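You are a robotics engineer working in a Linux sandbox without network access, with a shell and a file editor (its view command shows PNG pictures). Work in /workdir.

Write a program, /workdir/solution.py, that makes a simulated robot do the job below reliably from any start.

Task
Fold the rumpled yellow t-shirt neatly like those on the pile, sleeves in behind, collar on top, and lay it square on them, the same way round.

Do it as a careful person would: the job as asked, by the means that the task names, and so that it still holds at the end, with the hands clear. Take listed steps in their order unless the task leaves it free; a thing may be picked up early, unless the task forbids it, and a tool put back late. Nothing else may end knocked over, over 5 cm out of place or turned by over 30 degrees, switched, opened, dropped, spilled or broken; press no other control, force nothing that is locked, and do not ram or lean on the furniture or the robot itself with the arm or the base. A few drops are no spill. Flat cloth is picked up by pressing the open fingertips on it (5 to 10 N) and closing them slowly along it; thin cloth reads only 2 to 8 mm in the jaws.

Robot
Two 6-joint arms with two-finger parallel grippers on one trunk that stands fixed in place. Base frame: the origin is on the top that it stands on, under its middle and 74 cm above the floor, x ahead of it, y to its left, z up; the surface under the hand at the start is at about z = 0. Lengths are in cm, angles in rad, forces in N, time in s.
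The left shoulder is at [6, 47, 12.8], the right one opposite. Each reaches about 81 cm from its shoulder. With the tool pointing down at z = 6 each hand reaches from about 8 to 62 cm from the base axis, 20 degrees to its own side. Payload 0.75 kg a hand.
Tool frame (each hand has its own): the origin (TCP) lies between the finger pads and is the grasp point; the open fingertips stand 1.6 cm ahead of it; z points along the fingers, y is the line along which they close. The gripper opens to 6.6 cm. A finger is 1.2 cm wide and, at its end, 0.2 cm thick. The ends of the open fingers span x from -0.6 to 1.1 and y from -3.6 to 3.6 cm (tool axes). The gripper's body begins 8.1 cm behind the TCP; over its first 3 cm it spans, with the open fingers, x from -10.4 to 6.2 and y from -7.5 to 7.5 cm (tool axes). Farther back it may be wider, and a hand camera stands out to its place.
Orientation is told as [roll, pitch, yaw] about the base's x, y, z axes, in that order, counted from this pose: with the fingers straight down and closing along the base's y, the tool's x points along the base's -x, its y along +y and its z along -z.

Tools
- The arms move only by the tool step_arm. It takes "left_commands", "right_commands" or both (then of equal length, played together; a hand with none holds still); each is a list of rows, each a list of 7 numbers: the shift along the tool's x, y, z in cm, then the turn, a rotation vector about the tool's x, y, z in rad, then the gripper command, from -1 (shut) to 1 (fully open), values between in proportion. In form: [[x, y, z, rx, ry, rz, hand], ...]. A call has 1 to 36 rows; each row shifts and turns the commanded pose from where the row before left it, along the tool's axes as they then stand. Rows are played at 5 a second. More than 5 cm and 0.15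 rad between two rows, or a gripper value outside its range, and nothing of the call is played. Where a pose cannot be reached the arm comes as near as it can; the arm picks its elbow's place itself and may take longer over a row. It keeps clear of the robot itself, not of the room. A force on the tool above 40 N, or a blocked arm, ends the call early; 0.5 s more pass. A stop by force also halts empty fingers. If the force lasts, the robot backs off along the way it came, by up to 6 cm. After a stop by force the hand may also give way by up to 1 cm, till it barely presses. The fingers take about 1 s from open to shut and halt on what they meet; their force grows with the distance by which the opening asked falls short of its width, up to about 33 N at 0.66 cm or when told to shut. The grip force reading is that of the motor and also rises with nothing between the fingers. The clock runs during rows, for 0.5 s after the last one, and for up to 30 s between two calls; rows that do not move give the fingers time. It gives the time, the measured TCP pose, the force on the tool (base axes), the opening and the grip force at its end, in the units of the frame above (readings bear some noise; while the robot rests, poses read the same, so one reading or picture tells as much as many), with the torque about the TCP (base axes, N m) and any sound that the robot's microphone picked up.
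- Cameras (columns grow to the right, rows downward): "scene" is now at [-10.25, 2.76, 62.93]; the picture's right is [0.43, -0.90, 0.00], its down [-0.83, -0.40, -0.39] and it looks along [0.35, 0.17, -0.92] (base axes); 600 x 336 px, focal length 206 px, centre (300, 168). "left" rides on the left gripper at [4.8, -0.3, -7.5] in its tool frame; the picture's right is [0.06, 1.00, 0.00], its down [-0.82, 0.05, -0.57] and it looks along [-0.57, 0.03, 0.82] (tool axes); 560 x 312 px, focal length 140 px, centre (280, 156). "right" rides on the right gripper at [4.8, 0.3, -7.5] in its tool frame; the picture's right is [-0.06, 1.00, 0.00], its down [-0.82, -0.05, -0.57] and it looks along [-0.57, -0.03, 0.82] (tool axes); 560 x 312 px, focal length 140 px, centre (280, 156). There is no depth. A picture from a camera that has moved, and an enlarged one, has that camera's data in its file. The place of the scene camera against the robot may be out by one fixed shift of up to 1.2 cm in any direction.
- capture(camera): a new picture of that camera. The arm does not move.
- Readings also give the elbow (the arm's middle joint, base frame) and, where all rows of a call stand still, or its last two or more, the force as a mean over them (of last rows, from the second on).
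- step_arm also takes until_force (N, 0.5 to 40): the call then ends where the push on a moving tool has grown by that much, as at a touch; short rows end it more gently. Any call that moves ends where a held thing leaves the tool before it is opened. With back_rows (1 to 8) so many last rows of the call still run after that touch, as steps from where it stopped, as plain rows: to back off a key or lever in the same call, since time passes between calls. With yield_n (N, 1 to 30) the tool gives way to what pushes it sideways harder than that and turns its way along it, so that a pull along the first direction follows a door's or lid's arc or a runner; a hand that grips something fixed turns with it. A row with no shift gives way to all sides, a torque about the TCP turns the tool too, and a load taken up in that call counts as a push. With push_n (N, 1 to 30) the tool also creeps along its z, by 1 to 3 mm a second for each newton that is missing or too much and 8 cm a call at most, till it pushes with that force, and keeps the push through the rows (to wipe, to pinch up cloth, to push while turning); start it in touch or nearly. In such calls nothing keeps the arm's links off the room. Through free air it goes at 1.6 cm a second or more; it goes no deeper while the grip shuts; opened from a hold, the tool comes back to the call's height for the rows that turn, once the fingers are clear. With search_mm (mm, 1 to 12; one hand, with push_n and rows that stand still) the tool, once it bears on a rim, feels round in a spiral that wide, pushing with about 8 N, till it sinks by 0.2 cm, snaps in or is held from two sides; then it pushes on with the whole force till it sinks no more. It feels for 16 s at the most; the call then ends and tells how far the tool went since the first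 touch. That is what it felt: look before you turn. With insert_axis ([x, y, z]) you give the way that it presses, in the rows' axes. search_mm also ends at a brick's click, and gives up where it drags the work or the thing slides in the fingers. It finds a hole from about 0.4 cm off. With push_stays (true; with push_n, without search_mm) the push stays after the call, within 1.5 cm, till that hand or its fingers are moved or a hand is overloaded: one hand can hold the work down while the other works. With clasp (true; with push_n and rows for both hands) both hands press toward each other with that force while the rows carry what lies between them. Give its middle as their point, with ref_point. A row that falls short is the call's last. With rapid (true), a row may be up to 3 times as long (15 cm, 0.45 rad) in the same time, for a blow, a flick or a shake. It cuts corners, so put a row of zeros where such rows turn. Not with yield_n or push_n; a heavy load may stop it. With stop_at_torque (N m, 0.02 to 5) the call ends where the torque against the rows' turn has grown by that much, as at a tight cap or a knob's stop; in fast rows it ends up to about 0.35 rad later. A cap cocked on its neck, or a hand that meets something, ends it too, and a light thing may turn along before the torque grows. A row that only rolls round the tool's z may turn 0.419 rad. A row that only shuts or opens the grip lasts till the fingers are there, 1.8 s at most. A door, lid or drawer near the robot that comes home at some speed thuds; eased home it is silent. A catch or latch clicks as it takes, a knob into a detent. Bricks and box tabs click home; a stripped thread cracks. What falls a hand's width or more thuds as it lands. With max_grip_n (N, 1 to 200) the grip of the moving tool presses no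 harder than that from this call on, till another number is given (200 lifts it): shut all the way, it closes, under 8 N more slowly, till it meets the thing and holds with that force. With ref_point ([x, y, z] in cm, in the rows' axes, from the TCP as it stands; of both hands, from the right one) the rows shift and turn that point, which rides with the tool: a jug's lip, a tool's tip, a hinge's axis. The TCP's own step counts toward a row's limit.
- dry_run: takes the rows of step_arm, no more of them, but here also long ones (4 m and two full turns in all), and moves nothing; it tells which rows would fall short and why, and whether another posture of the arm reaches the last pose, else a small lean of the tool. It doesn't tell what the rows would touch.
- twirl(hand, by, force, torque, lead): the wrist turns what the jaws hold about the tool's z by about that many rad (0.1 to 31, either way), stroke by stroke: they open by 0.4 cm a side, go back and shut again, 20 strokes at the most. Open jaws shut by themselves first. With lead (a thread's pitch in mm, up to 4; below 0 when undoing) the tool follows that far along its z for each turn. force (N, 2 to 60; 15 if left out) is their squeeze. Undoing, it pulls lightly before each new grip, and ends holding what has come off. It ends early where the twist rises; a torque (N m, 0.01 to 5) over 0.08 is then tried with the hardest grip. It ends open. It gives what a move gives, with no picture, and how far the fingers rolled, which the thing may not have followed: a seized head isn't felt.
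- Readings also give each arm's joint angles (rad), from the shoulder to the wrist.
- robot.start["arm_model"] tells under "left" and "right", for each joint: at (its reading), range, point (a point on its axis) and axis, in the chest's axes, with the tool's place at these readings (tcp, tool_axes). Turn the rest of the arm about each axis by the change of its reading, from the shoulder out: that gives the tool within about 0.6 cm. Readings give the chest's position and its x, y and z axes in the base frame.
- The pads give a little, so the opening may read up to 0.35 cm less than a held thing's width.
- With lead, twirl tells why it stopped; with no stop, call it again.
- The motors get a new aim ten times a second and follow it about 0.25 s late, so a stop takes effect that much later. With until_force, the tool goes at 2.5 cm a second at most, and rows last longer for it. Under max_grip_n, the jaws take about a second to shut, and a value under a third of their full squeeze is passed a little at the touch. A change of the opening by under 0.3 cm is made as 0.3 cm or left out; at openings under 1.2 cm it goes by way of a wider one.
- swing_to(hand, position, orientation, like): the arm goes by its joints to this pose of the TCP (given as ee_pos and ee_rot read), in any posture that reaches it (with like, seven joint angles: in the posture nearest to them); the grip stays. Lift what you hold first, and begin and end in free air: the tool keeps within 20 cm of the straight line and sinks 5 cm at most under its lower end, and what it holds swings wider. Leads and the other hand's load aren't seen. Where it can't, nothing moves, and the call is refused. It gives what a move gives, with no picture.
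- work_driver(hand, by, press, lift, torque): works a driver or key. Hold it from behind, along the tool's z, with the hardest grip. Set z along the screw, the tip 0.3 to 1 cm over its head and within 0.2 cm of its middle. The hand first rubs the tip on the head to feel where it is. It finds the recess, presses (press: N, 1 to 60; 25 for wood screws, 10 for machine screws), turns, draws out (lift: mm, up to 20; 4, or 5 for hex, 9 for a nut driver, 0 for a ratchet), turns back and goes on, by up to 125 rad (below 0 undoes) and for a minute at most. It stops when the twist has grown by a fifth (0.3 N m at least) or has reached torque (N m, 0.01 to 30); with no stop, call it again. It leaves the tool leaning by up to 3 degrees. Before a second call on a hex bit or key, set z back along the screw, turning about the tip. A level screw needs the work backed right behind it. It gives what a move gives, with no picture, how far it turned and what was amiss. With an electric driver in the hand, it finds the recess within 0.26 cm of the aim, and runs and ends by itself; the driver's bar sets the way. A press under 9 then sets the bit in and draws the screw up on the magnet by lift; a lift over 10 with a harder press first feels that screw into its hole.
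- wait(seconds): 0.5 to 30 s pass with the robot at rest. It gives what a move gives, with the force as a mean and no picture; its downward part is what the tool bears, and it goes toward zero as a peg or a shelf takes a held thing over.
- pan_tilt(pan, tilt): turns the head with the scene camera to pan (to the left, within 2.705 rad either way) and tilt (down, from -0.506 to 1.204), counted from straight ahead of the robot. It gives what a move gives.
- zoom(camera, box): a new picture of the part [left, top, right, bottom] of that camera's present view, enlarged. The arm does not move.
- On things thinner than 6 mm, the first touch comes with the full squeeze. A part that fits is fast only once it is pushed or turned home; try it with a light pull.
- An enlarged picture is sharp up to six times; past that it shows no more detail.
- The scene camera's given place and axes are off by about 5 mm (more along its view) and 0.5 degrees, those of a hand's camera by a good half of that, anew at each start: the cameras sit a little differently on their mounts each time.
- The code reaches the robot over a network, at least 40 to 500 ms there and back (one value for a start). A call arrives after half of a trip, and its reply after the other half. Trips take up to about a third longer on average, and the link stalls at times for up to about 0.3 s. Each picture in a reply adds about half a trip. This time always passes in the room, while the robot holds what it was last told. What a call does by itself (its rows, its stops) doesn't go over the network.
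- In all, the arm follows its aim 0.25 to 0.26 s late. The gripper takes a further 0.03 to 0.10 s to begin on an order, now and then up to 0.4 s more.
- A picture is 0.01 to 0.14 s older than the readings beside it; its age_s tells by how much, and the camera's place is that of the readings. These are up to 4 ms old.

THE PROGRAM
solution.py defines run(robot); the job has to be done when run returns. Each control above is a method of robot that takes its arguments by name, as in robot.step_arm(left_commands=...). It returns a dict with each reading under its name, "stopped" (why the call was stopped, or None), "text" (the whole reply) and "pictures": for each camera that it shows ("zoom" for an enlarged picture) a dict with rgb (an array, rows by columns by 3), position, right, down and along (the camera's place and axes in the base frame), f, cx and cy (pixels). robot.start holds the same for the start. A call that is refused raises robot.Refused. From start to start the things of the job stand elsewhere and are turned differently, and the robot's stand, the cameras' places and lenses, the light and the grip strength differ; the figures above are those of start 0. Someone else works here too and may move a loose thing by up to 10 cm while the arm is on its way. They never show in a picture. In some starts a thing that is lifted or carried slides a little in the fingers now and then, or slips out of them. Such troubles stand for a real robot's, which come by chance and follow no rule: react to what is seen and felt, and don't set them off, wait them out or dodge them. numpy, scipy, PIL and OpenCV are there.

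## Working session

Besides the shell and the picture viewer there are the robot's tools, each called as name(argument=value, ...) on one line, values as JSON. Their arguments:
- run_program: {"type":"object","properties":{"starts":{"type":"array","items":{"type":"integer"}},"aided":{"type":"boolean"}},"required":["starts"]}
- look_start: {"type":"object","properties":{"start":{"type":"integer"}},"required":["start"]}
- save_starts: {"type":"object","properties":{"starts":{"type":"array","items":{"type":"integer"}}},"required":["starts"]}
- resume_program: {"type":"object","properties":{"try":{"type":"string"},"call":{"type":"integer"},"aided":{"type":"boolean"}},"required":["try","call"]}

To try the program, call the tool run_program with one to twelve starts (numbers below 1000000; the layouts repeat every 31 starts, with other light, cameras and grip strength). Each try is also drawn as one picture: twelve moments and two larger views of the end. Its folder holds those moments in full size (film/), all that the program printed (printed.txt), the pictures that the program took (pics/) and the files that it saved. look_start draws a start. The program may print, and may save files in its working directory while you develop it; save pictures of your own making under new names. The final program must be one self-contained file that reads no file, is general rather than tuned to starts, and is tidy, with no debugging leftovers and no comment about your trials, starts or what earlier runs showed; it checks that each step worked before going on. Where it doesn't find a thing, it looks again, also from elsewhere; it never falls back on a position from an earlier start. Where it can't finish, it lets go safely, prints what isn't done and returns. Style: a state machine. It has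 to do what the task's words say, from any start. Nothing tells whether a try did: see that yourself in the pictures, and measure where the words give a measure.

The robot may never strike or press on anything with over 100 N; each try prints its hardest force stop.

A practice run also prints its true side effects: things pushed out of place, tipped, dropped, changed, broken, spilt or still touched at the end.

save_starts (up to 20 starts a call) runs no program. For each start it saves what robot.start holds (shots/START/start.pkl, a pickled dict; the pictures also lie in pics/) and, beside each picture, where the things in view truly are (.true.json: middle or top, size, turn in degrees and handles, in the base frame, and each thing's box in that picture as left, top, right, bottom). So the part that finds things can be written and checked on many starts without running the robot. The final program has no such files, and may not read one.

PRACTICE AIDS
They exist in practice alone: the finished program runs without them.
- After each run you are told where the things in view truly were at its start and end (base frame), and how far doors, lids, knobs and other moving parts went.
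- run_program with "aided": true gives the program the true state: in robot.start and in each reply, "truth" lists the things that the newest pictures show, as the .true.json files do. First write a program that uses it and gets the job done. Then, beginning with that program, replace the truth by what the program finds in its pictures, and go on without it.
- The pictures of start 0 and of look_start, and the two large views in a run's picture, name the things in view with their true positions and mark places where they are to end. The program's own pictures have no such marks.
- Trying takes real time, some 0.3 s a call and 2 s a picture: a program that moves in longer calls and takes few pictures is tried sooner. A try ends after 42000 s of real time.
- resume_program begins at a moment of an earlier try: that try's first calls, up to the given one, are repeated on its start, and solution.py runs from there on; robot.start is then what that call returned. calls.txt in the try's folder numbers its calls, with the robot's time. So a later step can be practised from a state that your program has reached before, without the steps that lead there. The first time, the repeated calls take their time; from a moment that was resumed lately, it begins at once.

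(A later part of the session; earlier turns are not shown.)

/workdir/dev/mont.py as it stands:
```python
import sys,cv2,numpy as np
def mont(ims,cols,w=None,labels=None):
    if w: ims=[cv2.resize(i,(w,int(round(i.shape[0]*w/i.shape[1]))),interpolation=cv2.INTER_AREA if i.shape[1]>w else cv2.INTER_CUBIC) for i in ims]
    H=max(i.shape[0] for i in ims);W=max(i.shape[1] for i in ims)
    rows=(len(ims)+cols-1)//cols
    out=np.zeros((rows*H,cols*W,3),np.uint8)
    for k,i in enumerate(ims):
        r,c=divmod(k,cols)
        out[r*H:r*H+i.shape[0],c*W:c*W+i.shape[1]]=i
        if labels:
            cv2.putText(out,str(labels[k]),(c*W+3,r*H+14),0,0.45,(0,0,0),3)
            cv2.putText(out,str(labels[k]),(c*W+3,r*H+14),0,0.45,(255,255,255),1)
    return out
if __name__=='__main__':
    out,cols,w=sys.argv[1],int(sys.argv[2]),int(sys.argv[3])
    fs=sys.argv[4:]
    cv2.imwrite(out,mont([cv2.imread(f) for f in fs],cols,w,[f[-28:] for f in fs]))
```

```bash
cd /workdir; cat dev/layer.py dev/variants.py dev/sheet.py; cat src/a_geometry.py | sed -n 1,167p
```

```text
# ================================================================ development layer
import json, os, re, sys, time, traceback
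np.set_printoptions(precision=1, suppress=True, linewidth=220)


class Spy:
    def __init__(S, r): S.r = r; S.start = r.start; S.Refused = r.Refused; S.n = 0; S.t = r.start.get('time', 0); S.last = None; S.truth = None; S.times = open('times.txt', 'w')
    def __getattr__(S, k):
        f = getattr(S.r, k)
        def g(**a):
            t = time.time(); o = f(**a); S.n += 1; dt = time.time() - t
            S.times.write('%d %s %d %.1f %.0f\n' % (S.n, k, len(a.get('left_commands') or a.get('right_commands') or ()), o.get('time', S.t) - S.t, dt)); S.times.flush()
            if dt > 330: print('   SLOW', S.n, k, '%.1f s sim %.0f s real' % (o.get('time', S.t) - S.t, dt), flush=True)
            S.t = o.get('time', S.t)
            if k in ('capture', 'zoom') and o.get('truth'):
                S.truth = [t for t in o['truth'] if t.get('name') == 'yellow t-shirt']
                with open('truth.txt', 'a') as fh: fh.write('%d %s\n' % (S.n, json.dumps([t for t in o['truth'] if 't-shirt' in t.get('name', '')])))
            if k in ('step_arm', 'swing_to'):
                S.last = o; extra = [l for l in o.get('text', '').split('\n') if not re.match(r'(time|left_|right_|chest|head|left joints|right joints)', l)]
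                if extra: print('   TEXT', S.n, ' / '.join(extra)[:330], flush=True)
            return o
        return g


class Canvas:
    def __init__(S, view, frame, half=32, ppc=7, z=0.4):
        S.f = frame; S.half = half; S.ppc = ppc; t = (np.arange(2 * half * ppc) + .5) / ppc - half
        S.im = view.sample(view.rgb, at_height(S.f.world(np.stack(np.meshgrid(t, -t), -1)), z))[..., ::-1].copy()
    def px(S, p): l = S.f.local(p); return np.round(np.stack([l[..., 0] + S.half, S.half - l[..., 1]], -1) * S.ppc - .5).astype(np.int32)
    def dot(S, p, col, r=3):
        for q in np.atleast_2d(S.px(np.array(p))): cv2.circle(S.im, tuple(map(int, q)), r, col, -1)


class DevHands(Hands):
    def logged(S, f, poses, thick, *args):
        a = S.arms; j = S.job; S.L = {s: [] for s in poses}; flush = a.flush; t = j.robot.t
        def logged():
            flush()
            for s, (p, _) in poses.items():
                shut = a.opening[s] == 0
                S.L[s].append('z%.1f F%.0f' % (a.place(s)[2], a.reading[s + '_ft_force'][2]) + (' e%s W%.2f' % ((a.place(s) - p)[:2], a.width(s)) if shut else ''))
        a.flush = logged
        try: return f(poses, *args)
        finally:
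            a.flush = flush
            for s, (p, A) in poses.items():
                print('     press %s r=%.0f tilt=%.0f' % (s[0], np.linalg.norm((p - SHOULDER[s])[:2]), np.degrees(np.linalg.norm(lean_of(A)))), '>'.join(S.L[s]), '%.0fs' % (j.robot.t - t), flush=True)
                j.dots.append((a.place(s), (0, 0, 255)))
    def pinch(S, poses, opening, ridges=1): S.logged(super().pinch, poses, False, opening, ridges)
    def scoop(S, side, point, axes): return S.logged(lambda poses: Hands.scoop(S, side, point, axes), {side: (point, axes)}, True)
    def carry(S, leg, speed, rest=0):
        a = S.arms; j = S.job; late = j.last_move is State.LAY_ON_PILE and len(leg) == 2
        if j.V.get('verbose'):
            c = [max(float(pose_costs(s, *leg[s][k], j.eyes.pile, leg[OTHER[s]][k][0] if len(leg) == 2 else None)) for s in leg) for k in range(len(next(iter(leg.values()))))]
            if max(c) > 6: print('     costs', np.round(c))
        super().carry(leg, speed, rest)
        if j.V.get('verbose') == 1: print('     carry', j.clock(), ' | '.join('%s %s lag%s w%.2f q%s' % (s[0], a.place(s), a.lag(s), a.width(s), np.array(a.reading[s + '_joint angles'])[[0, 1, 3, 4, 5, 6]]) for s in leg))
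        if late and not j.puppet:
            q = (a.place('left') + a.place('right')) / 2; j.snap('held', at_height(q, q[2] / 2 + 2), max(22, q[2] * .7))
            j.truth(j.laid_in if j.last_move is State.FOLD_IN_HALF else Frame(q[:2], heading(a.place('left') - a.place('right')) + QUARTER * j.survey.edge_of['left']), q)
    def lay(S, leg, speed, exact=1):
        super().lay(leg, speed, exact); a = S.arms; j = S.job
        print('     laid', j.clock(), ' | '.join('%s err%s w%.2f' % (s[0], a.place(s) - leg[s][-1][0], a.width(s)) for s in leg), flush=True); j.dots = j.dots[-2:] * (j.last_move is State.FOLD_SECOND_SIDE) + [(a.place(s), (255, 0, 0)) for s in leg]


class Dev(Job):
    def __init__(S, robot, V, puppet=None):
        super().__init__(Spy(robot)); S.V = V; S.hands = DevHands(S.arms); S.hands.job = S; S.t0 = time.time(); S.k = 0; S.dots = []; S.puppet = puppet
        for k, v in V.items():
            for o in (S, S.hands):
                if hasattr(o, k): setattr(o, k, v)
            if k in globals(): globals()[k] = np.array(v) if isinstance(v, list) else v
        find = S.eyes.find_pile
        def logged(*a):
            p = S.eyes.pile; e = find(*a); d = S.eyes.pile.shift_from(p) if p else 0
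            if a or d > .5 or e > .3: print('   find_pile err %.2f shift %.1f' % (e, d))
            return e
        S.eyes.find_pile = logged
        for st in State: setattr(S, st.value, S.wrap(st, getattr(S, st.value)))
    def truth(S, F, hands=None):
        L = lambda p: '(%.1f %.1f %.1f)' % (*F.local(p), p[2])
        for t in S.robot.truth or []: print('       truth', '' if hands is None else 'hands' + L(hands), 'neck', L(t['neck']) if 'neck' in t else '', 'own', ' '.join(map(L, t.get('own_corners', []))), 'top', t.get('top_z'), 'open', t.get('lies_open'), '' if hands is not None else 'corners ' + ' '.join(map(L, t.get('corners', []))), flush=True)
    def clock(S): return '[%d] %.0fs/%.0f' % (S.robot.n, S.robot.t, time.time() - S.t0)
    def wrap(S, st, f):
        def g():
            if st is not State.ASSESS: print(S.clock(), st.name, flush=True)
            try: r = f()
            except (Setback, S.robot.Refused):
                a = S.arms; print('   SETBACK', S.clock(), ' | '.join('%s %s w%.2f q%s' % (s[0], a.place(s), a.width(s), np.array(a.reading[s + '_joint angles'])[[0, 1, 3, 4, 5, 6]]) for s in SIDES), flush=True)
                if not S.puppet: S.snap('setback')
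                raise
            if S.puppet: S.puppet.after(st, S)
            return r
        return g
    def save(S, tag, im): S.k += 1; cv2.imwrite(f'd{S.k:02d}_{tag}.png', im)
    def snap(S, tag, pt=None, m=20, hands=()):
        e = S.eyes
        if pt is None: S.save(tag, S.robot.capture(camera='scene')['pictures']['scene']['rgb'][:, 130:470, ::-1].copy())
        else: S.save(tag, e.enlarge(np.array([pt + m * UP * .7, pt - m * UP * .7]), m * .6)['rgb'][:, 132:468, ::-1].copy())
        for s in hands: S.save(tag + '_' + s, S.robot.capture(camera=s)['pictures'][s]['rgb'][:, 100:460, ::-1].copy())
    def calibrate(S):
        if S.puppet: S.eyes.turn_head(); S.hands.go(Hands.REST, dict.fromkeys(SIDES, 0.0)); S.eyes.calibrated = True; return State.ASSESS
        r = super().calibrate(); print('   cal', [round(float(x), 4) for x in S.eyes.correction]); return r
    def _cheapest(S, options, kind=Plan):
        t = time.process_time()
        try: best = super()._cheapest(options, kind)
        except OutOfReach:
            print('   no plan', [(round(float(o[0]), 1), round(kind(S.eyes.pile, *o[1]).cost, 1)) for o in options]); raise
        S.plan = p = best[0]
        def tell(s, k):
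            (q, R), (o, _) = ([p.starts[x], *(l[x][-1] for l in p.legs)][k] for x in (s, OTHER[s] if len(p.starts) == 2 else s))
            if kind is Plan or len(p.starts) == 1: return round(math.degrees(yaw_of(R))), round(math.degrees(np.linalg.norm(lean_of(R))))
            D = unit(o - q); return tuple(round(float(x), 1) for x in (R[:, 2] @ D, R[:, 2] @ np.cross(D, UP) * S.survey.edge_of[s], R[2, 2]))
        print('   plan', [round(float(o[0]), 1) for o in options], round(p.cost, 1), [(x.world((0, -21)).round().tolist(), round(math.degrees(x.angle))) if isinstance(x, Frame) else x for x in best[1:]],
              {s[0]: [tell(s, k) for k in range(len(p.legs) + 1)] for s in p.starts}, '%.1fs' % (time.process_time() - t), flush=True)
        if S.puppet: S.puppet.planned(S, best)
        return best
    def _judge_packet(S):
        r = super()._judge_packet(); t = S.trunk
        if t is not None and t.length < 30: print('   packet', r, 'stay %.1f' % S.survey.packet(t.frame, S._inside_creases(GRIP_FROM_FOLD - t.length, 0), np.zeros((1, 2)))[0], {s: (round(float(c), 1), d) for s, (c, d) in S._shifts().items()})
        return r
    def _draw_trail(S):
        r = super()._draw_trail()
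        if S.puppet: S.puppet.trail(*r)
        return r
    def assess(S):
        S.trunk = None; folded = S.folded; first = S.survey is None; r = super().assess(); s = S.sight; t = S.trunk
        if first: print('   pile', S.eyes.pile.frame.origin, '%.0f' % math.degrees(S.eyes.pile.frame.angle), 'strips', {f'{k[0]}{k[1][0]}': (round(c, 1), F.world((0, -21)).round().tolist(), round(math.degrees(F.angle))) for k, (c, F) in S.survey.strips.items()})
        o = '%s look area %.0f print %.0f' % (S.clock(), s.silhouette.area, len(s.print) / 36)
        if not S.folded: o += ' collar %.2f hems %s' % (likely_collars(s.silhouette)[0][0], [round(h[0], 1) for h in likely_hems(s.silhouette)[:2]])
        if t: o += ' | folded %s len %.1f top %.1f hem(r %.2f s %.2f) ' % (folded, t.length, t.top, t.hem.roughness, t.hem.slope) + ' '.join('side%d(%.1f..%.1f r %.2f b %.1f%s)' % (w, t.reach(w, -5), t.reach(w, -40), e.roughness, e.bulge, '' if e.seen else ' unseen') for w, e in t.sides.items()) + ' print %s wr %.0f' % (t.frame.local(s.print_middle), s.wrinkles(t))
        print(o, flush=True)
        if t: S.truth(t.frame)
        if t:
            C = Canvas(s.view, t.frame.moved((0, -21)), 26, 9, .8) if t.length > 28 else Canvas(s.view, t.frame.moved((0, -11)), 18, 13, 1.3)
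            for u in (-9, 9): C.dot(t.frame.world([(u, v) for v in range(-44, 3, 3)]), (255, 255, 255), 1)
            C.dot(t.frame.origin, (0, 255, 0), 2)
        else: C = Canvas(s.view, Frame(s.silhouette.centre, 0))
        for p, c in S.dots[-4:]: C.dot(p[:2], c)
        S.dots = []; S.save('look_' + r.value, C.im); S.dump(folded); return r
    def dump(S, folded):
        F = S.laid_in; d = dict(correction=S.eyes.correction.tolist(), last_move=S.last_move and S.last_move.name, folded=list(folded), laid_in=F and [*F.origin.tolist(), F.angle], lays=S.lays, shakes=S.shakes)
        with open('states.txt', 'a') as fh: fh.write('%d %r\n' % (S.robot.n, d))
    def load(S, d):
        S.eyes.correction = np.array(d['correction']); S.eyes.calibrated = True; S.last_move = d['last_move'] and State[d['last_move']]; S.folded = tuple(d['folded']); S.lays = d.get('lays', 0); S.shakes = d.get('shakes', 0)
        S.laid_in = d['laid_in'] and Frame(d['laid_in'][:2], d['laid_in'][2])
        for s in SIDES: S.arms.swing(s, *S.arms.aim[s])
        if 'pile' in d: S.eyes.pile = Pile(Frame(d['pile'][:2], d['pile'][2]))
        return State[d.get('state', 'ASSESS')]
    def check_pile(S):
        r = super().check_pile()
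        if not S.puppet:
            e = S.eyes; e.capture(); Pf = e.pile.frame; v = e.close_up(at_height(Pf.origin, 7), 17); C = Canvas(v, Pf, 20, 11, 8); C.dot(resampled(e.pile.corners()[:4, :2], 1.5), (0, 0, 255), 1); S.save('end', C.im)
            S.truth(Pf); print('   END pile', [round(float(x), 2) for x in (*Pf.origin, Pf.angle)], r)
        return r
    def done(S):
        super().done()
        if not S.puppet:
            with contextlib.suppress(Setback, S.robot.Refused):
                s = 'left' if S.eyes.pile.frame.origin[1] > 0 else 'right'; q = at_height(S.eyes.pile.frame.origin, 7); S.hands.go({s: outward(s, q + at_height(17 * unit((SHOULDER[s] - q)[:2]), 12), .7)})
                S.save('side', S.robot.capture(camera=s)['pictures'][s]['rgb'][:, 124:436, ::-1].copy()); S.hands.park()


def run(robot):
    out = sys.stdout; sys.stdout = open('log.txt', 'w'); no = int((re.findall(r'start(\d+)', os.getcwd()) or [0])[-1]); V = {**BASE, **VAR.get(no % 31, {})}; print(VAR.get(no % 31))
    puppet = Puppet(robot, True, V) if V.get('air') else None; job = Dev(puppet or robot, V, puppet)
    try: job.run(job.load(V['resume']) if V.get('resume') else State.CALIBRATE)
    except Exception: traceback.print_exc(file=sys.stdout); print('CRASH', job.clock())
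    print('FINISHED', job.clock(), 'setbacks', job.setbacks); sys.stdout.flush(); sys.stdout = out


BASE = dict(air=0, verbose=1, TIME_LIMIT=150, MOST_SETBACKS=2)
VAR = {}
import sys,glob,cv2,numpy as np,re
sys.path.insert(0,'/workdir/dev')
from mont import mont
# sheet.py run starts(comma) regex cols width
run,starts,pat,cols,w=sys.argv[1],sys.argv[2].split(','),sys.argv[3],int(sys.argv[4]),int(sys.argv[5])
ims=[];lab=[]
for s in starts:
    for f in sorted(glob.glob(f'/workdir/runs/{run}_start{s}/d[0-9]*.png')):
        n=f.split('/')[-1][1:-4]
        if re.search(pat,n): im=cv2.imread(f); ims.append(cv2.resize(im,(w,w),interpolation=cv2.INTER_AREA)); lab.append(f'{s}:{n}')
cv2.imwrite('/workdir/view/a.png',mont(ims,cols,None,lab)); print(len(ims))
import contextlib
import enum
import functools
import itertools
import math

import cv2
import numpy as np
from scipy.optimize import least_squares
from scipy.spatial.transform import Rotation

SIDES = ("left", "right")
OTHER = {"left": "right", "right": "left"}
SIGN = {"left": 1.0, "right": -1.0}
UP = np.array([0.0, 0.0, 1.0])
QUARTER = math.pi / 2

# The robot (cm, rad).
SHOULDER = {side: np.array([6.0, 47.0 * SIGN[side], 12.8]) for side in SIDES}
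UPPER_ARM, FOREARM, HAND = 30.6, 30.0, 21.6
WRIST_REACH, WRIST_BEND, STOOP = 59.0, 2.08, 1.2
TOOL_DOWN = np.diag([-1.0, 1.0, -1.0])
FULL_OPENING = 6.6
FINGERTIP = np.array([0.25, 0.0, 1.6])
GRIPPER_HULL = np.array(
    [[6.2, 0, -7], [2.5, 7.5, -8.1], [2.5, -7.5, -8.1], [-2.5, 7.5, -8.1], [-2.5, -7.5, -8.1],
     [2.5, 0, -8.1], [2, 4, -4], [2, -4, -4], [-10.4, 2.5, -8.1], [-10.4, -2.5, -8.1],
     [-13, 0, -12], [4, 0, -14], [4, 4, -20], [4, -4, -20]]) - FINGERTIP
POST_FOOT, POST_TOP = np.array([1.0, 0.0, 0.0]), np.array([-16.0, 0.0, 52.0])
HEAD, HEAD_RADIUS = np.array([-14.0, 0.0, 61.0]), 9.0
POST_RADIUS, POST_FOOT_RADIUS, ARM_FOOT_RADIUS = 2.5, 5.0, 10.7


class Setback(Exception):
    """A step did not work; the job looks again and goes on from what it sees."""


class OutOfReach(Setback):
    """The hands cannot do a step where the shirt lies."""


# ---------------------------------------------------------------- geometry

def unit(vector):
    vector = np.asarray(vector, float)
    return vector / (np.linalg.norm(vector, axis=-1, keepdims=True) + 1e-9)


def heading(vector):
    return math.atan2(vector[1], vector[0])


def direction(angle):
    return np.stack([np.cos(angle), np.sin(angle)], -1)


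def wrapped(angle, period=2 * math.pi):
    return (angle + period / 2) % period - period / 2


def at_height(xy, z):
    xy = np.asarray(xy, float)[..., :2]
    return np.concatenate([xy, np.broadcast_to(z, xy.shape[:-1])[..., None]], -1)


def turn(rotation_vector):
    return Rotation.from_rotvec(rotation_vector).as_matrix()


def turn_between(start, end):
    """The rotation vector, in the axes of start, that leads from start to end."""
    return Rotation.from_matrix(start.T @ end).as_rotvec()


def tool_axes(yaw, tilt):
    """The tool leaning by tilt towards yaw, its fingers closing level and across yaw."""
    yaw, tilt = np.broadcast_arrays(yaw, tilt)
    ahead, sine, cosine = at_height(direction(yaw), 0.0), np.sin(tilt)[..., None], np.cos(tilt)[..., None]
    return np.stack([-cosine * ahead - sine * UP, np.cross(UP, ahead), sine * ahead - cosine * UP], -1)


def lean_of(axes):
    """The level rotation vector by which a tool leans away from straight down."""
    return unit(np.cross(-UP, axes[:, 2])) * math.acos(np.clip(-axes[2, 2], -1, 1))


def yaw_of(axes):
    """The yaw that a tool has when it is stood upright."""
    return heading(-(turn(-lean_of(axes)) @ axes)[:, 0])


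def bearing(side, point):
    return heading(np.asarray(point)[:2] - SHOULDER[side][:2])


def outward(side, point, tilt):
    """The pose at point with the tool leaning straight away from the arm's shoulder."""
    return np.asarray(point, float), tool_axes(bearing(side, point), tilt)


def give(side, point):
    """By how many cm a hand's aim has to sink for each newton that it is to press at this point."""
    return (np.linalg.norm((point - SHOULDER[side])[:2]) / 28) ** 1.8 / 28


def arm_posture(side, point, axes):
    """Shoulder-to-wrist distance, upper arm's stoop, wrist's bend and forearm's direction for poses."""
    wrist = point - HAND * axes[..., 2] - SHOULDER[side]
    span = np.linalg.norm(wrist, axis=-1)
    inner = np.arccos(np.clip((span ** 2 + FOREARM ** 2 - UPPER_ARM ** 2) / (2 * span * FOREARM), -1, 1))
    slope = np.arctan2(np.hypot(wrist[..., 0], wrist[..., 1]), wrist[..., 2])
    forearm = at_height(unit(wrist[..., :2]) * np.sin(slope + inner)[..., None], np.cos(slope + inner))
    return span, slope - inner, np.arccos(np.clip((forearm * axes[..., 2]).sum(-1), -1, 1)), forearm


def within_reach(side, point, axes):
    """The nearest pose that the arm holds without stretching out or overbending its wrist."""
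    for _ in range(400):
        span, stoop, bend, _ = arm_posture(side, point, axes)
        if span <= WRIST_REACH and stoop <= STOOP and bend <= WRIST_BEND:
            break
        away = unit(point - SHOULDER[side])
        if axes[:, 2] @ away > 0.9:
            point = point - 0.1 * away
        else:
            axes = turn(0.01 * unit(np.cross(axes[:, 2], away))) @ axes
    return point, axes


def post_distance(points):
    """The distance of points from the head and the post that carries it."""
    along = POST_TOP - POST_FOOT
    share = np.clip((points - POST_FOOT) @ along / (along @ along), 0, 1)
    return np.minimum(np.linalg.norm(points - POST_FOOT - share[..., None] * along, axis=-1) - POST_RADIUS,
                      np.linalg.norm(points - HEAD, axis=-1) - HEAD_RADIUS)


def excess(values):
    """The squares of what lies above zero."""
    return np.maximum(values, 0) ** 2


def box_distance(local, half_size):
    """Signed distance of points from a rectangle about the origin."""
    beyond = np.abs(local) - half_size
    return np.linalg.norm(np.maximum(beyond, 0), axis=-1) + np.minimum(beyond.max(-1), 0)


class Frame:
    """Axes on the table: v runs towards a shirt's collar and u to the right of that."""

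    def __init__(self, origin, angle):
        self.origin = np.asarray(origin, float)
        self.angle = float(angle)
        self.v = direction(self.angle)
        self.u = np.array([self.v[1], -self.v[0]])

    def world(self, local):
        local = np.asarray(local, float)
        return self.origin + local[..., :1] * self.u + local[..., 1:] * self.v

    def local(self, points):
        offset = np.asarray(points, float)[..., :2] - self.origin
        return np.stack([offset @ self.u, offset @ self.v], -1)

    def moved(self, local=(0.0, 0.0), twist=0.0):
        return Frame(self.world(local), self.angle + twist)
```

```bash
cd /workdir; cut -c1-330 runs/026_start55/log.txt | sed -n 1,70p; python dev/sheet.py 026 55,58 look 6 330
```

```text
None
[0] 0s/0 CALIBRATE
   cal [0.419, -0.222, 0.1971, 0.0063, 0.0027, 0.0001]
   pile [ 13.4 -22.9] -2 strips {'1l': (4.0, [35.0, 12.0], 38), '1r': (10.4, [33.0, -6.0], -68), '-1l': (6.9, [30.0, 14.0], 60), '-1r': (10.3, [41.0, 1.0], -45)}
[12] 12s/38 look area 370 print 0 collar 0.30 hems [57.2]
[12] 12s/38 SHAKE_OUT
   plan [7.6, 13.2] 0.3 ['left', ([34.0, 17.0], 38)] {'l': [(-49, 10), (-49, 72), (-49, 12)]} 0.1s
     press l r=39 tilt=10 z3.3 F3>z0.3 F9>z0.4 F12 e[-0.4 -0.4] W0.36 10s
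     carry [17] 27s/437 l [ 7.4 -3.6 52.6] lag[ 0.  -0.3 -0.9] w0.34 q[ 1.5 -0.   1.   0.   0.9  0.7]
     carry [20] 33s/609 l [51.1 29.8  6.2] lag[ 0.  -0.3  0.2] w0.34 q[ 0.3  0.4  1.5  0.2  1.1 -0.6]
   plan [7.4, 19.1] 0.5 [([37.0, 6.0], 158)] {'l': [(-49, 12), (-13, 48), (-13, 12)], 'r': [(47, 10), (83, 24), (83, 12)]} 0.3s
     press r r=56 tilt=10 z2.3 F3>z-0.2 F4>z-0.3 F11>z-0.3 F9 e[ 0.5 -0.1] W0.49 10s
     carry [30] 49s/1212 l [59.9 20.8 31.9] lag[-0.2 -0.2 -0.6] w0.34 q[0.4 0.3 1.  0.1 1.  0.2] | r [ 42.2 -21.   32.2] lag[-0.2  0.4 -0.3] w0.29 q[ 0.6  0.1  1.2  0.1  1.5 -0.9]
     carry [32] 54s/1361 l [26.9 34.9  1.5] lag[ 0.2 -0.   0. ] w0.34 q[ 0.5 -0.3  2.6 -0.   0.6  0.3] | r [10.  -7.7  1.3] lag[ 0.8 -0.1 -0.2] w0.29 q[1.5 0.2 2.  0.  0.7 0. ]
[36] 60s/1457 look area 929 print 6 collar 0.20 hems [15.1, 22.6]
[36] 60s/1457 LAY_BY_SHOULDERS
   plan [143.5, 7.4] 1.0 [([37.0, 12.0], 0)] {'r': [(75, 35), (56, 48), (56, 36)], 'l': [(-46, 10), (-65, 24), (-65, 12)]} 0.3s
     press r r=66 tilt=35 z2.6 F3>z0.1 F7>z0.0 F10 e[-0.4  0.5] W0.36 9s
     press l r=31 tilt=10 z3.3 F2>z0.2 F10>z0.2 F10 e[-0.4 -0.4] W0.25 9s
     carry [42] 74s/1725 r [ 7.3  0.4 41. ] lag[-0.3  0.7 -1.5] w0.34 q[ 1.7  0.   1.1 -0.4  1.3  0.7] | l [ 7.7 24.4 42.1] lag[ 0.   0.1 -0.4] w0.24 q[ 1.8 -0.4  1.3 -0.4  2.   0.5]
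     carry [45] 80s/1867 r [53.2 -0.2  0.5] lag[-0.5  0.1 -0.7] w0.34 q[ 0.8  0.8  1.1  0.1  0.6 -0.3] | l [53.1 24.   0.9] lag[-0.6 -0.3 -0.3] w0.24 q[ 0.4  0.6  1.4  0.1  1.  -0.8]
[50] 89s/2018 look area 1377 print 60 collar 0.26 hems [0.3, 19.4] | folded () len 42.1 top 1.2 hem(r 0.12 s -0.04) side-1(16.3..15.2 r 0.36 b 0.7) side1(16.5..15.1 r 0.09 b 0.2) print [ -0.3 -14.2] wr 1
       truth  neck (0.3 -0.7 0.2) own (-15.5 -40.8 0.3) (14.8 -43.0 1.2) (17.5 -10.4 0.1) (-17.4 -11.7 0.1) top 3.6 open 0.88 corners (-16.3 -5.4 1.1) (-15.5 -40.8 0.3) (15.6 -43.0 0.3) (16.0 -5.7 0.2)
[50] 89s/2018 FOLD_FIRST_SIDE
   plan [5.0, 12.7, 8.3, 128.8] 2.3 [1, ([35.0, 12.0], 38)] {'l': [(-10, 35), (28, 12), (28, 12)], 'r': [(0, 5), (38, 84), (38, 0)]} 0.2s
     press l r=66 tilt=35 z2.8 F4>z0.6 F9>z0.6 F12>z0.5 F9 e[0.4 0.2] W0.20 9s
     press r r=52 tilt=5 z2.6 F4>z-0.3 F3>z-0.4 F14>z-0.4 F9 e[-0.  -0.1] W0.50 9s
     carry [57] 105s/2178 l [30.5 48.3 35.4] lag[ 0.4 -0.1 -0.1] w0.20 q[-0.2 -0.4  1.5  0.1  1.9  0.4] | r [-0.8 25.6 33.3] lag[ 0.3  0.3 -2.2] w0.22 q[1.6 0.6 0.8 0.9 0.4 0.3]
     carry [59] 111s/2255 l [51.9 20.2  4. ] lag[-0.1  0.3 -0.5] w0.20 q[ 0.6  0.6  1.3 -0.2  1.1  1.1] | r [20.9 -3.3  4.3] lag[ 0.2 -0.1 -0.2] w0.22 q[ 1.2  0.5  1.5 -0.   1.2  0.6]
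     carry [60] 112s/2281 l [55.1 16.   1. ] lag[-0.   0.4 -0.5] w0.20 q[ 0.6  0.8  1.  -0.1  1.1  1.1] | r [23.6 -7.3  0.2] lag[ 0.  -0.2 -1. ] w0.22 q[ 1.2  0.5  1.7 -0.   1.1  0.5]
     laid [60] 112s/2281 l err[ 0.   0.1 -0. ] w0.20 | r err[-0.2 -0.1 -0.8] w0.22
[65] 119s/2339 look area 1194 print 62 | folded (1,) len 41.6 top 2.8 hem(r 0.76 s 0.03) side-1(8.6..16.9 r 0.48 b 0.8) side1(10.5..15.7 r 0.18 b 0.4) print [  2.3 -12.6] wr 3
       truth  neck (-1.2 -0.7 0.2) own (-8.9 -41.5 0.2) (7.6 -40.3 0.2) (-2.4 -8.5 1.0) (-21.6 -14.8 1.3) top 3.4 open 0.77 corners (7.8 0.1 1.2) (-21.6 -14.8 1.3) (-16.1 -37.6 1.2) (15.6 -40.0 0.8)
[65] 119s/2340 FOLD_FIRST_SIDE
   plan [4.1, 57.9] 1.6 [1, ([35.0, 12.0], 38)] {'l': [(27, 30), (28, 12), (28, 12)], 'r': [(27, 10), (28, 84), (28, 12)]} 0.3s
     press l r=59 tilt=30 z2.9 F2>z0.8 F12>z0.8 F11>z0.7 F11 e[0.2 0.2] W0.59 9s
     press r r=43 tilt=10 z2.9 F2>z-0.1 F4>z-0.2 F11>z-0.2 F12 e[-0.5  0.5] W0.50 9s
     carry [73] 135s/2548 l [30.6 48.3 35.5] lag[ 0.5 -0.1  0. ] w0.22 q[-0.  -0.4  1.5 -0.   1.9  0.4] | r [-0.1 25.9 33.1] lag[ 0.7  0.3 -2.4] w0.24 q[ 1.7  0.6  0.9 -0.6  0.3  1.6]
     carry [75] 140s/2655 l [51.7 20.   4.1] lag[-0.3  0.2 -0.4] w0.22 q[ 0.6  0.6  1.3 -0.2  1.1  1.1] | r [21.2 -3.1  4.4] lag[ 0.  -0.1 -0.1] w0.22 q[ 1.3  0.4  1.6 -0.2  1.   0.9]
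     carry [76] 141s/2694 l [55.2 15.9  1. ] lag[-0.1  0.2 -0.4] w0.22 q[ 0.6  0.8  1.  -0.1  1.1  1.1] | r [24.3 -6.7  1.1] lag[ 0.1  0.1 -0. ] w0.22 q[ 1.2  0.4  1.8 -0.2  0.9  0.9]
     laid [76] 141s/2694 l err[ 0.1  0.  -0. ] w0.22 | r err[0.1 0.2 0.1] w0.22
[81] 148s/2759 look area 1207 print 66 | folded (1,) len 42.0 top 1.8 hem(r 0.67 s 0.03) side-1(10.1..16.4 r 0.27 b 0.5) side1(10.8..15.9 r 0.15 b 0.3) print [  2.7 -13.2] wr 6
       truth  neck (-1.6 -1.1 0.2) own (-8.5 -42.1 0.2) (8.0 -40.6 0.2) (-2.1 -9.3 1.0) (-21.3 -14.9 1.3) top 2.9 open 0.77 corners (8.6 -1.4 1.2) (-21.3 -14.9 1.3) (-16.1 -39.0 1.3) (16.0 -40.4 0.5)
[81] 148s/2759 FOLD_FIRST_SIDE
   plan [4.2, 74.7] 1.6 [1, ([35.0, 12.0], 38)] {'l': [(29, 30), (29, 12), (29, 12)], 'r': [(29, 5), (29, 84), (29, 0)]} 0.2s
     press l r=60 tilt=30 z2.9 F3>z0.8 F12>z0.8 F11>z0.7 F11 e[0.2 0.1] W0.31 9s
     press r r=44 tilt=5 z2.9 F3>z-0.1 F4>z-0.2 F13>z-0.2 F10 e[-0.4  0.3] W0.52 9s
     carry [89] 164s/3145 l [30.3 48.2 35.5] lag[ 0.2 -0.2 -0. ] w0.29 q[-0.  -0.4  1.5 -0.   1.9  0.5] | r [-0.7 25.7 33.4] lag[ 0.3  0.3 -2.1] w0.24 q[ 1.7  0.6  0.9 -0.6  0.3  1.6]
     carry [91] 169s/3324 l [51.8 20.   4.1] lag[-0.2  0.1 -0.4] w0.29 q[ 0.6  0.6  1.3 -0.2  1.1  1.1] | r [21.  -3.4  4.1] lag[ 0.1 -0.2 -0.4] w0.24 q[ 1.2  0.5  1.5 -0.   1.2  0.8]
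     carry [92] 171s/3372 l [55.2 16.   1. ] lag[-0.1  0.2 -0.5] w0.29 q[ 0.6  0.8  1.  -0.1  1.1  1.1] | r [23.9 -7.2  0.4] lag[ 0.1 -0.3 -1.1] w0.24 q[ 1.2  0.5  1.7 -0.   1.1  0.7]
     laid [92] 171s/3372 l err[ 0.1  0.1 -0. ] w0.29 | r err[-0.  -0.  -0.6] w0.24
[97] 177s/3466 look area 1173 print 67 | folded (1,) len 42.5 top 1.6 hem(r 0.65 s 0.01) side-1(8.8..16.5 r 0.32 b 0.7) side1(10.2..14.4 r 0.15 b 0.2) print [  2.7 -13.5] wr 5
       truth  neck (-1.8 -0.8 0.2) own (-9.0 -42.4 0.2) (6.5 -41.0 0.2) (-1.3 -8.7 0.1) (-21.4 -14.8 1.1) top 2.8 open 0.76 corners (8.4 -1.7 1.1) (-21.4 -14.8 1.1) (-16.3 -39.0 1.1) (14.4 -40.9 0.2)
[97] 177s/3466 GIVE_UP
Not done: the shirt does not lie neatly folded on the pile.
FINISHED [97] 177s/3466 setbacks 0
11
```

View /workdir/view/a.png

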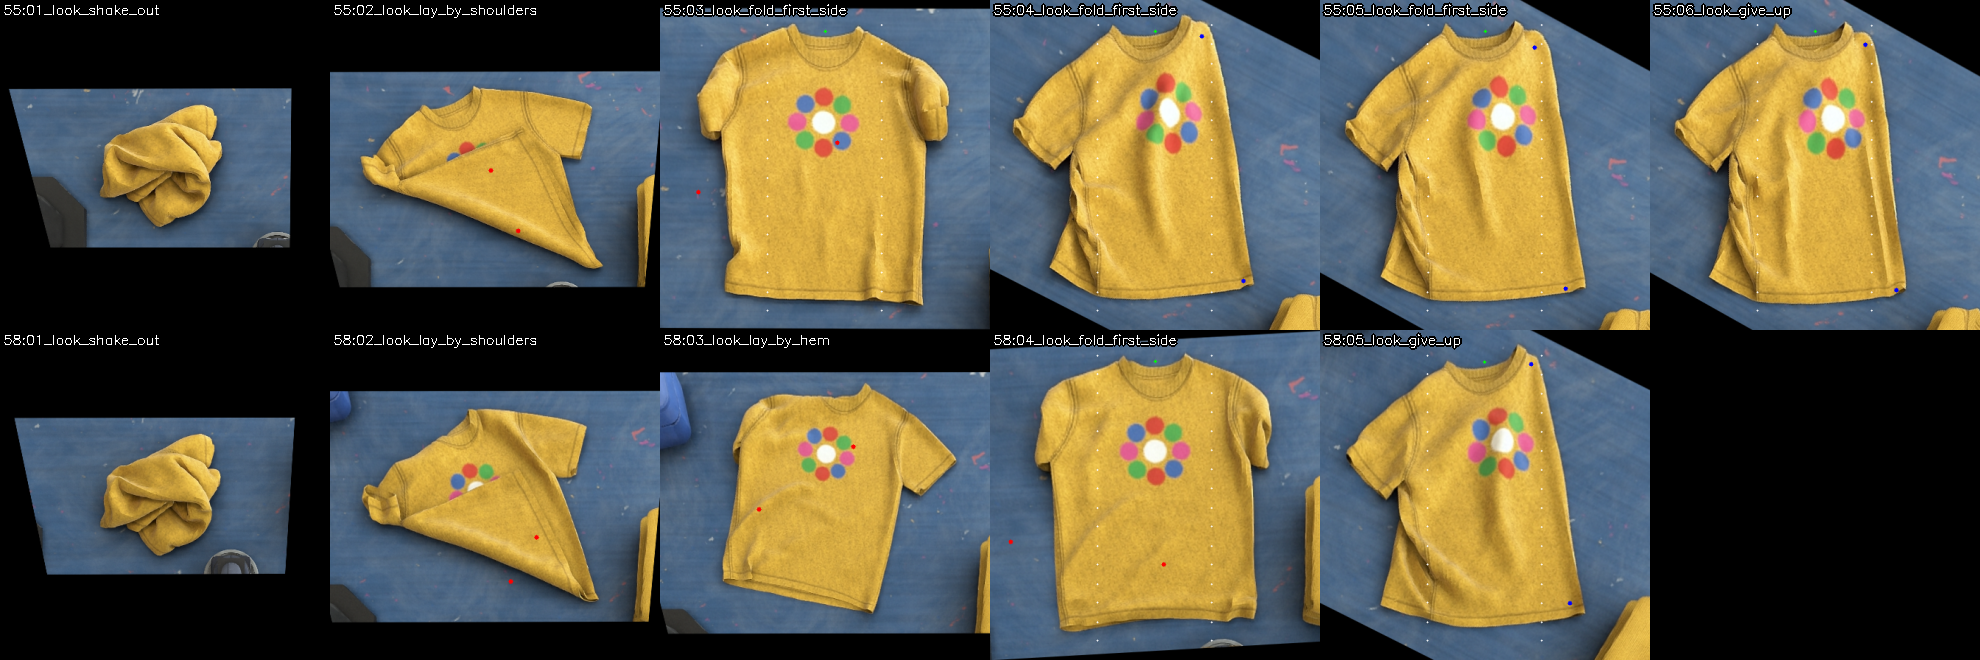

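```bash
cd /workdir; ls runs/026_start55/film runs/026_start58/film; cat runs/026_start55/calls.txt | sed -n 60,82p | cut -c1-150; for s in 56 40 12 45 60 52 36; do echo $s; grep -A6 'FOLD_FIRST_SIDE' runs/026_start$s/log.txt | grep -E 'plan|carry' | head -2 | cut -c1-200; done
```

```text
runs/026_start55/film:
00_0s.png
01_12s.png
02_31s.png
03_39s.png
04_60s.png
05_72s.png
06_89s.png
07_108s.png
08_126s.png
09_144s.png
10_167s.png
11_178s.png

runs/026_start58/film:
00_0s.png
01_13s.png
02_26s.png
03_41s.png
04_62s.png
05_67s.png
06_86s.png
07_92s.png
08_110s.png
09_129s.png
10_144s.png
11_153s.png
60 112.2 s step_arm
61 115.0 s step_arm
62 116.9 s step_arm
63 118.7 s step_arm
64 118.9 s capture
65 119.4 s zoom
66 121.8 s step_arm
67 123.7 s step_arm
68 125.1 s step_arm
69 126.0 s step_arm
70 128.1 s step_arm
71 130.5 s step_arm
72 132.6 s step_arm
73 134.7 s step_arm
74 137.3 s step_arm
75 139.8 s step_arm
76 141.3 s step_arm
77 144.1 s step_arm
78 146.0 s step_arm
79 147.9 s step_arm
80 148.1 s capture
81 148.6 s zoom
82 151.0 s step_arm
56
   plan [9.7, 64.2, 12.0, 148.0] 2.0 [1, ([35.0, 12.0], 38)] {'l': [(8, 40), (38, 12), (38, 12)], 'r': [(8, 5), (38, 84), (38, 24)]} 0.3s
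     carry [56] 93s/2043 l [30.3 48.3 35.5] lag[ 0.2 -0.1 -0. ] w0.28 q[-0.1 -0.4  1.5  0.1  1.9  0.6] | r [-1.6 25.  33.3] lag[ 0.3  0.2 -2.2] w0.42 q[1.6 0.6 0.9 1.  0.4 0.3]
40
   plan [6.2, 40.2, 13.0, 143.5] 2.1 [1, ([35.0, 12.0], 38)] {'l': [(-12, 35), (28, 12), (28, 12)], 'r': [(-2, 0), (38, 84), (38, 12)]} 0.3s
     carry [64] 123s/2485 l [30.6 48.1 35.4] lag[ 0.5 -0.3 -0.1] w0.22 q[-0.1 -0.4  1.5  0.1  1.8  0.4] | r [-0.4 25.7 33.3] lag[ 0.5  0.2 -2.2] w0.25 q[ 1.7  0.6  0.9 -0.6  0.3  1.4]
12
   plan [5.0, 31.1, 8.7, 142.8] 2.2 [1, ([35.0, 12.0], 38)] {'l': [(-8, 35), (28, 12), (28, 12)], 'r': [(2, 5), (38, 84), (38, 12)]} 0.3s
     carry [55] 103s/2122 l [30.3 48.2 35.4] lag[ 0.2 -0.2 -0.1] w0.30 q[-0.1 -0.4  1.5  0.1  1.9  0.4] | r [-1.  25.5 33.6] lag[ 0.2  0.3 -1.9] w0.30 q[1.6 0.6 0.8 0.9 0.4 0.3]
45
   plan [5.0, 28.9, 9.2, 141.0] 2.3 [1, ([35.0, 12.0], 38)] {'l': [(-8, 35), (28, 12), (28, 12)], 'r': [(2, 0), (38, 84), (38, 12)]} 0.2s
     carry [56] 108s/2239 l [30.1 48.3 35.5] lag[ 0.  -0.1  0. ] w0.26 q[-0.2 -0.4  1.5  0.2  1.9  0.4] | r [-0.5 25.5 34.7] lag[ 0.5  0.  -0.8] w0.37 q[ 1.7  0.6  0.9 -0.6  0.3  1.5]
60
   plan [3.2, 7.2, 4.9, 106.0] 1.7 [1, ([37.0, 6.0], 38)] {'l': [(-3, 40), (28, 12), (28, 24)], 'r': [(7, 0), (38, 72), (38, 12)]} 0.3s
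     carry [55] 119s/2327 l [32.3 42.3 35.5] lag[ 0.2 -0.1  0. ] w0.23 q[ 0.2 -0.3  1.4  0.   1.8  0.6] | r [ 0.5 18.9 33.7] lag[ 0.2  0.1 -1.8] w0.29 q[ 1.7  0.4  1.1 -0.3  0.4  1.2]
52
   plan [12.7, 58.7, 8.4, 35.8] 1.9 [-1, ([31.0, 17.0], 38)] {'l': [(-48, 5), (-143, 84), (-143, 12)], 'r': [(132, 0), (37, 24), (37, 12)]} 0.3s
     carry [72] 126s/2344 l [64.5  2.6 34.6] lag[-0.2 -0.6 -0.9] w0.32 q[ 0.7  0.6  0.8 -0.6  0.3 -1.4] | r [ 35.2 -20.4  35. ] lag[ 0.3  0.1 -0.5] w0.21 q[ 0.7 -0.1  1.2  0.1  1.6  0.1]
36
   plan [10.1, 71.3, 12.9, 139.8] 3.4 [1, ([35.0, 14.0], 38)] {'l': [(-10, 35), (28, 12), (28, 12)], 'r': [(0, 0), (38, 96), (38, 24)]} 0.5s
     carry [56] 94s/2070 l [30.2 50.3 35.4] lag[ 0.1 -0.1 -0.1] w0.20 q[-0.2 -0.4  1.5  0.1  1.9  0.3] | r [-1.2 27.9 33.5] lag[-0.4  0.3 -2. ] w0.24 q[ 1.6  0.7  0.8  1.6  0.4 -0.4]
```

View /workdir/runs/026_start55/film.png

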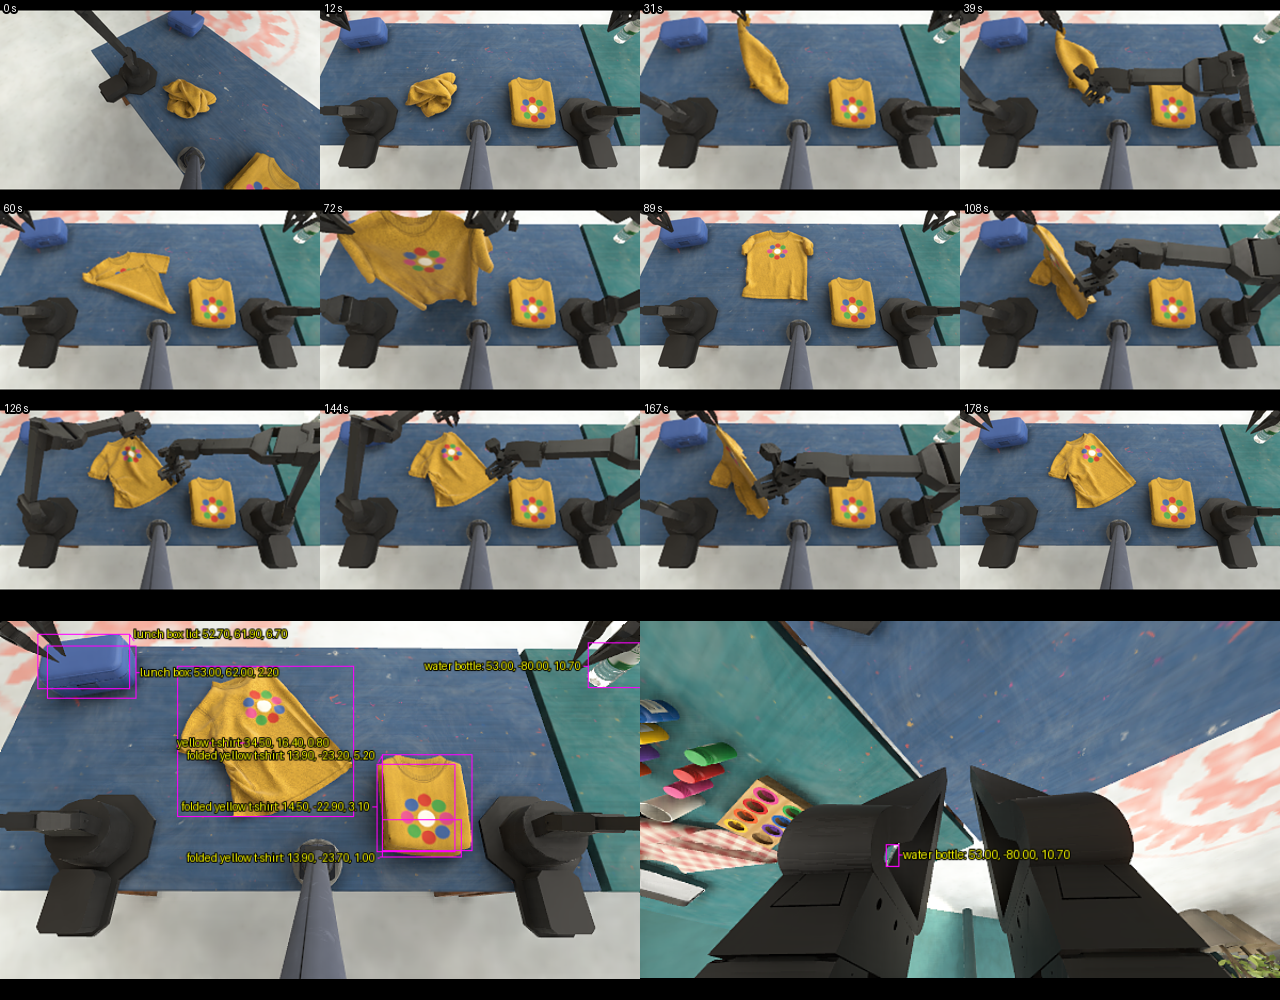

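```bash
cd /workdir; python - <<'E'
import cv2,numpy as np
a=[cv2.imread(f) for f in ('runs/026_start55/pics/081_zoom.png','runs/026_start55/pics/100_zoom.png','runs/026_start55/film/07_108s.png','runs/026_start55/film/10_167s.png')]
print([x.shape for x in a])
b=[cv2.resize(x,(900,504),interpolation=cv2.INTER_CUBIC) for x in a]
cv2.imwrite('view/a.png',np.vstack([np.hstack(b[:2]),np.hstack(b[2:])]))
E
python dev/sheet.py 026 56,40,12,45,60,36,52 'look_fold_(second|first)' 7 270; cp view/a.png view/b.png; python - <<'E'
import cv2,numpy as np
a=[cv2.imread('/workdir/'+f) for f in ('runs/026_start55/pics/081_zoom.png','runs/026_start55/pics/100_zoom.png','runs/026_start55/film/07_108s.png','runs/026_start55/film/10_167s.png')]
b=[cv2.resize(x,(900,504),interpolation=cv2.INTER_CUBIC) for x in a]
cv2.imwrite('/workdir/view/a.png',np.vstack([np.hstack(b[:2]),np.hstack(b[2:])]))
E
```

```text
[(336, 600, 3), (336, 600, 3), (400, 640, 3), (400, 640, 3)]
16
```

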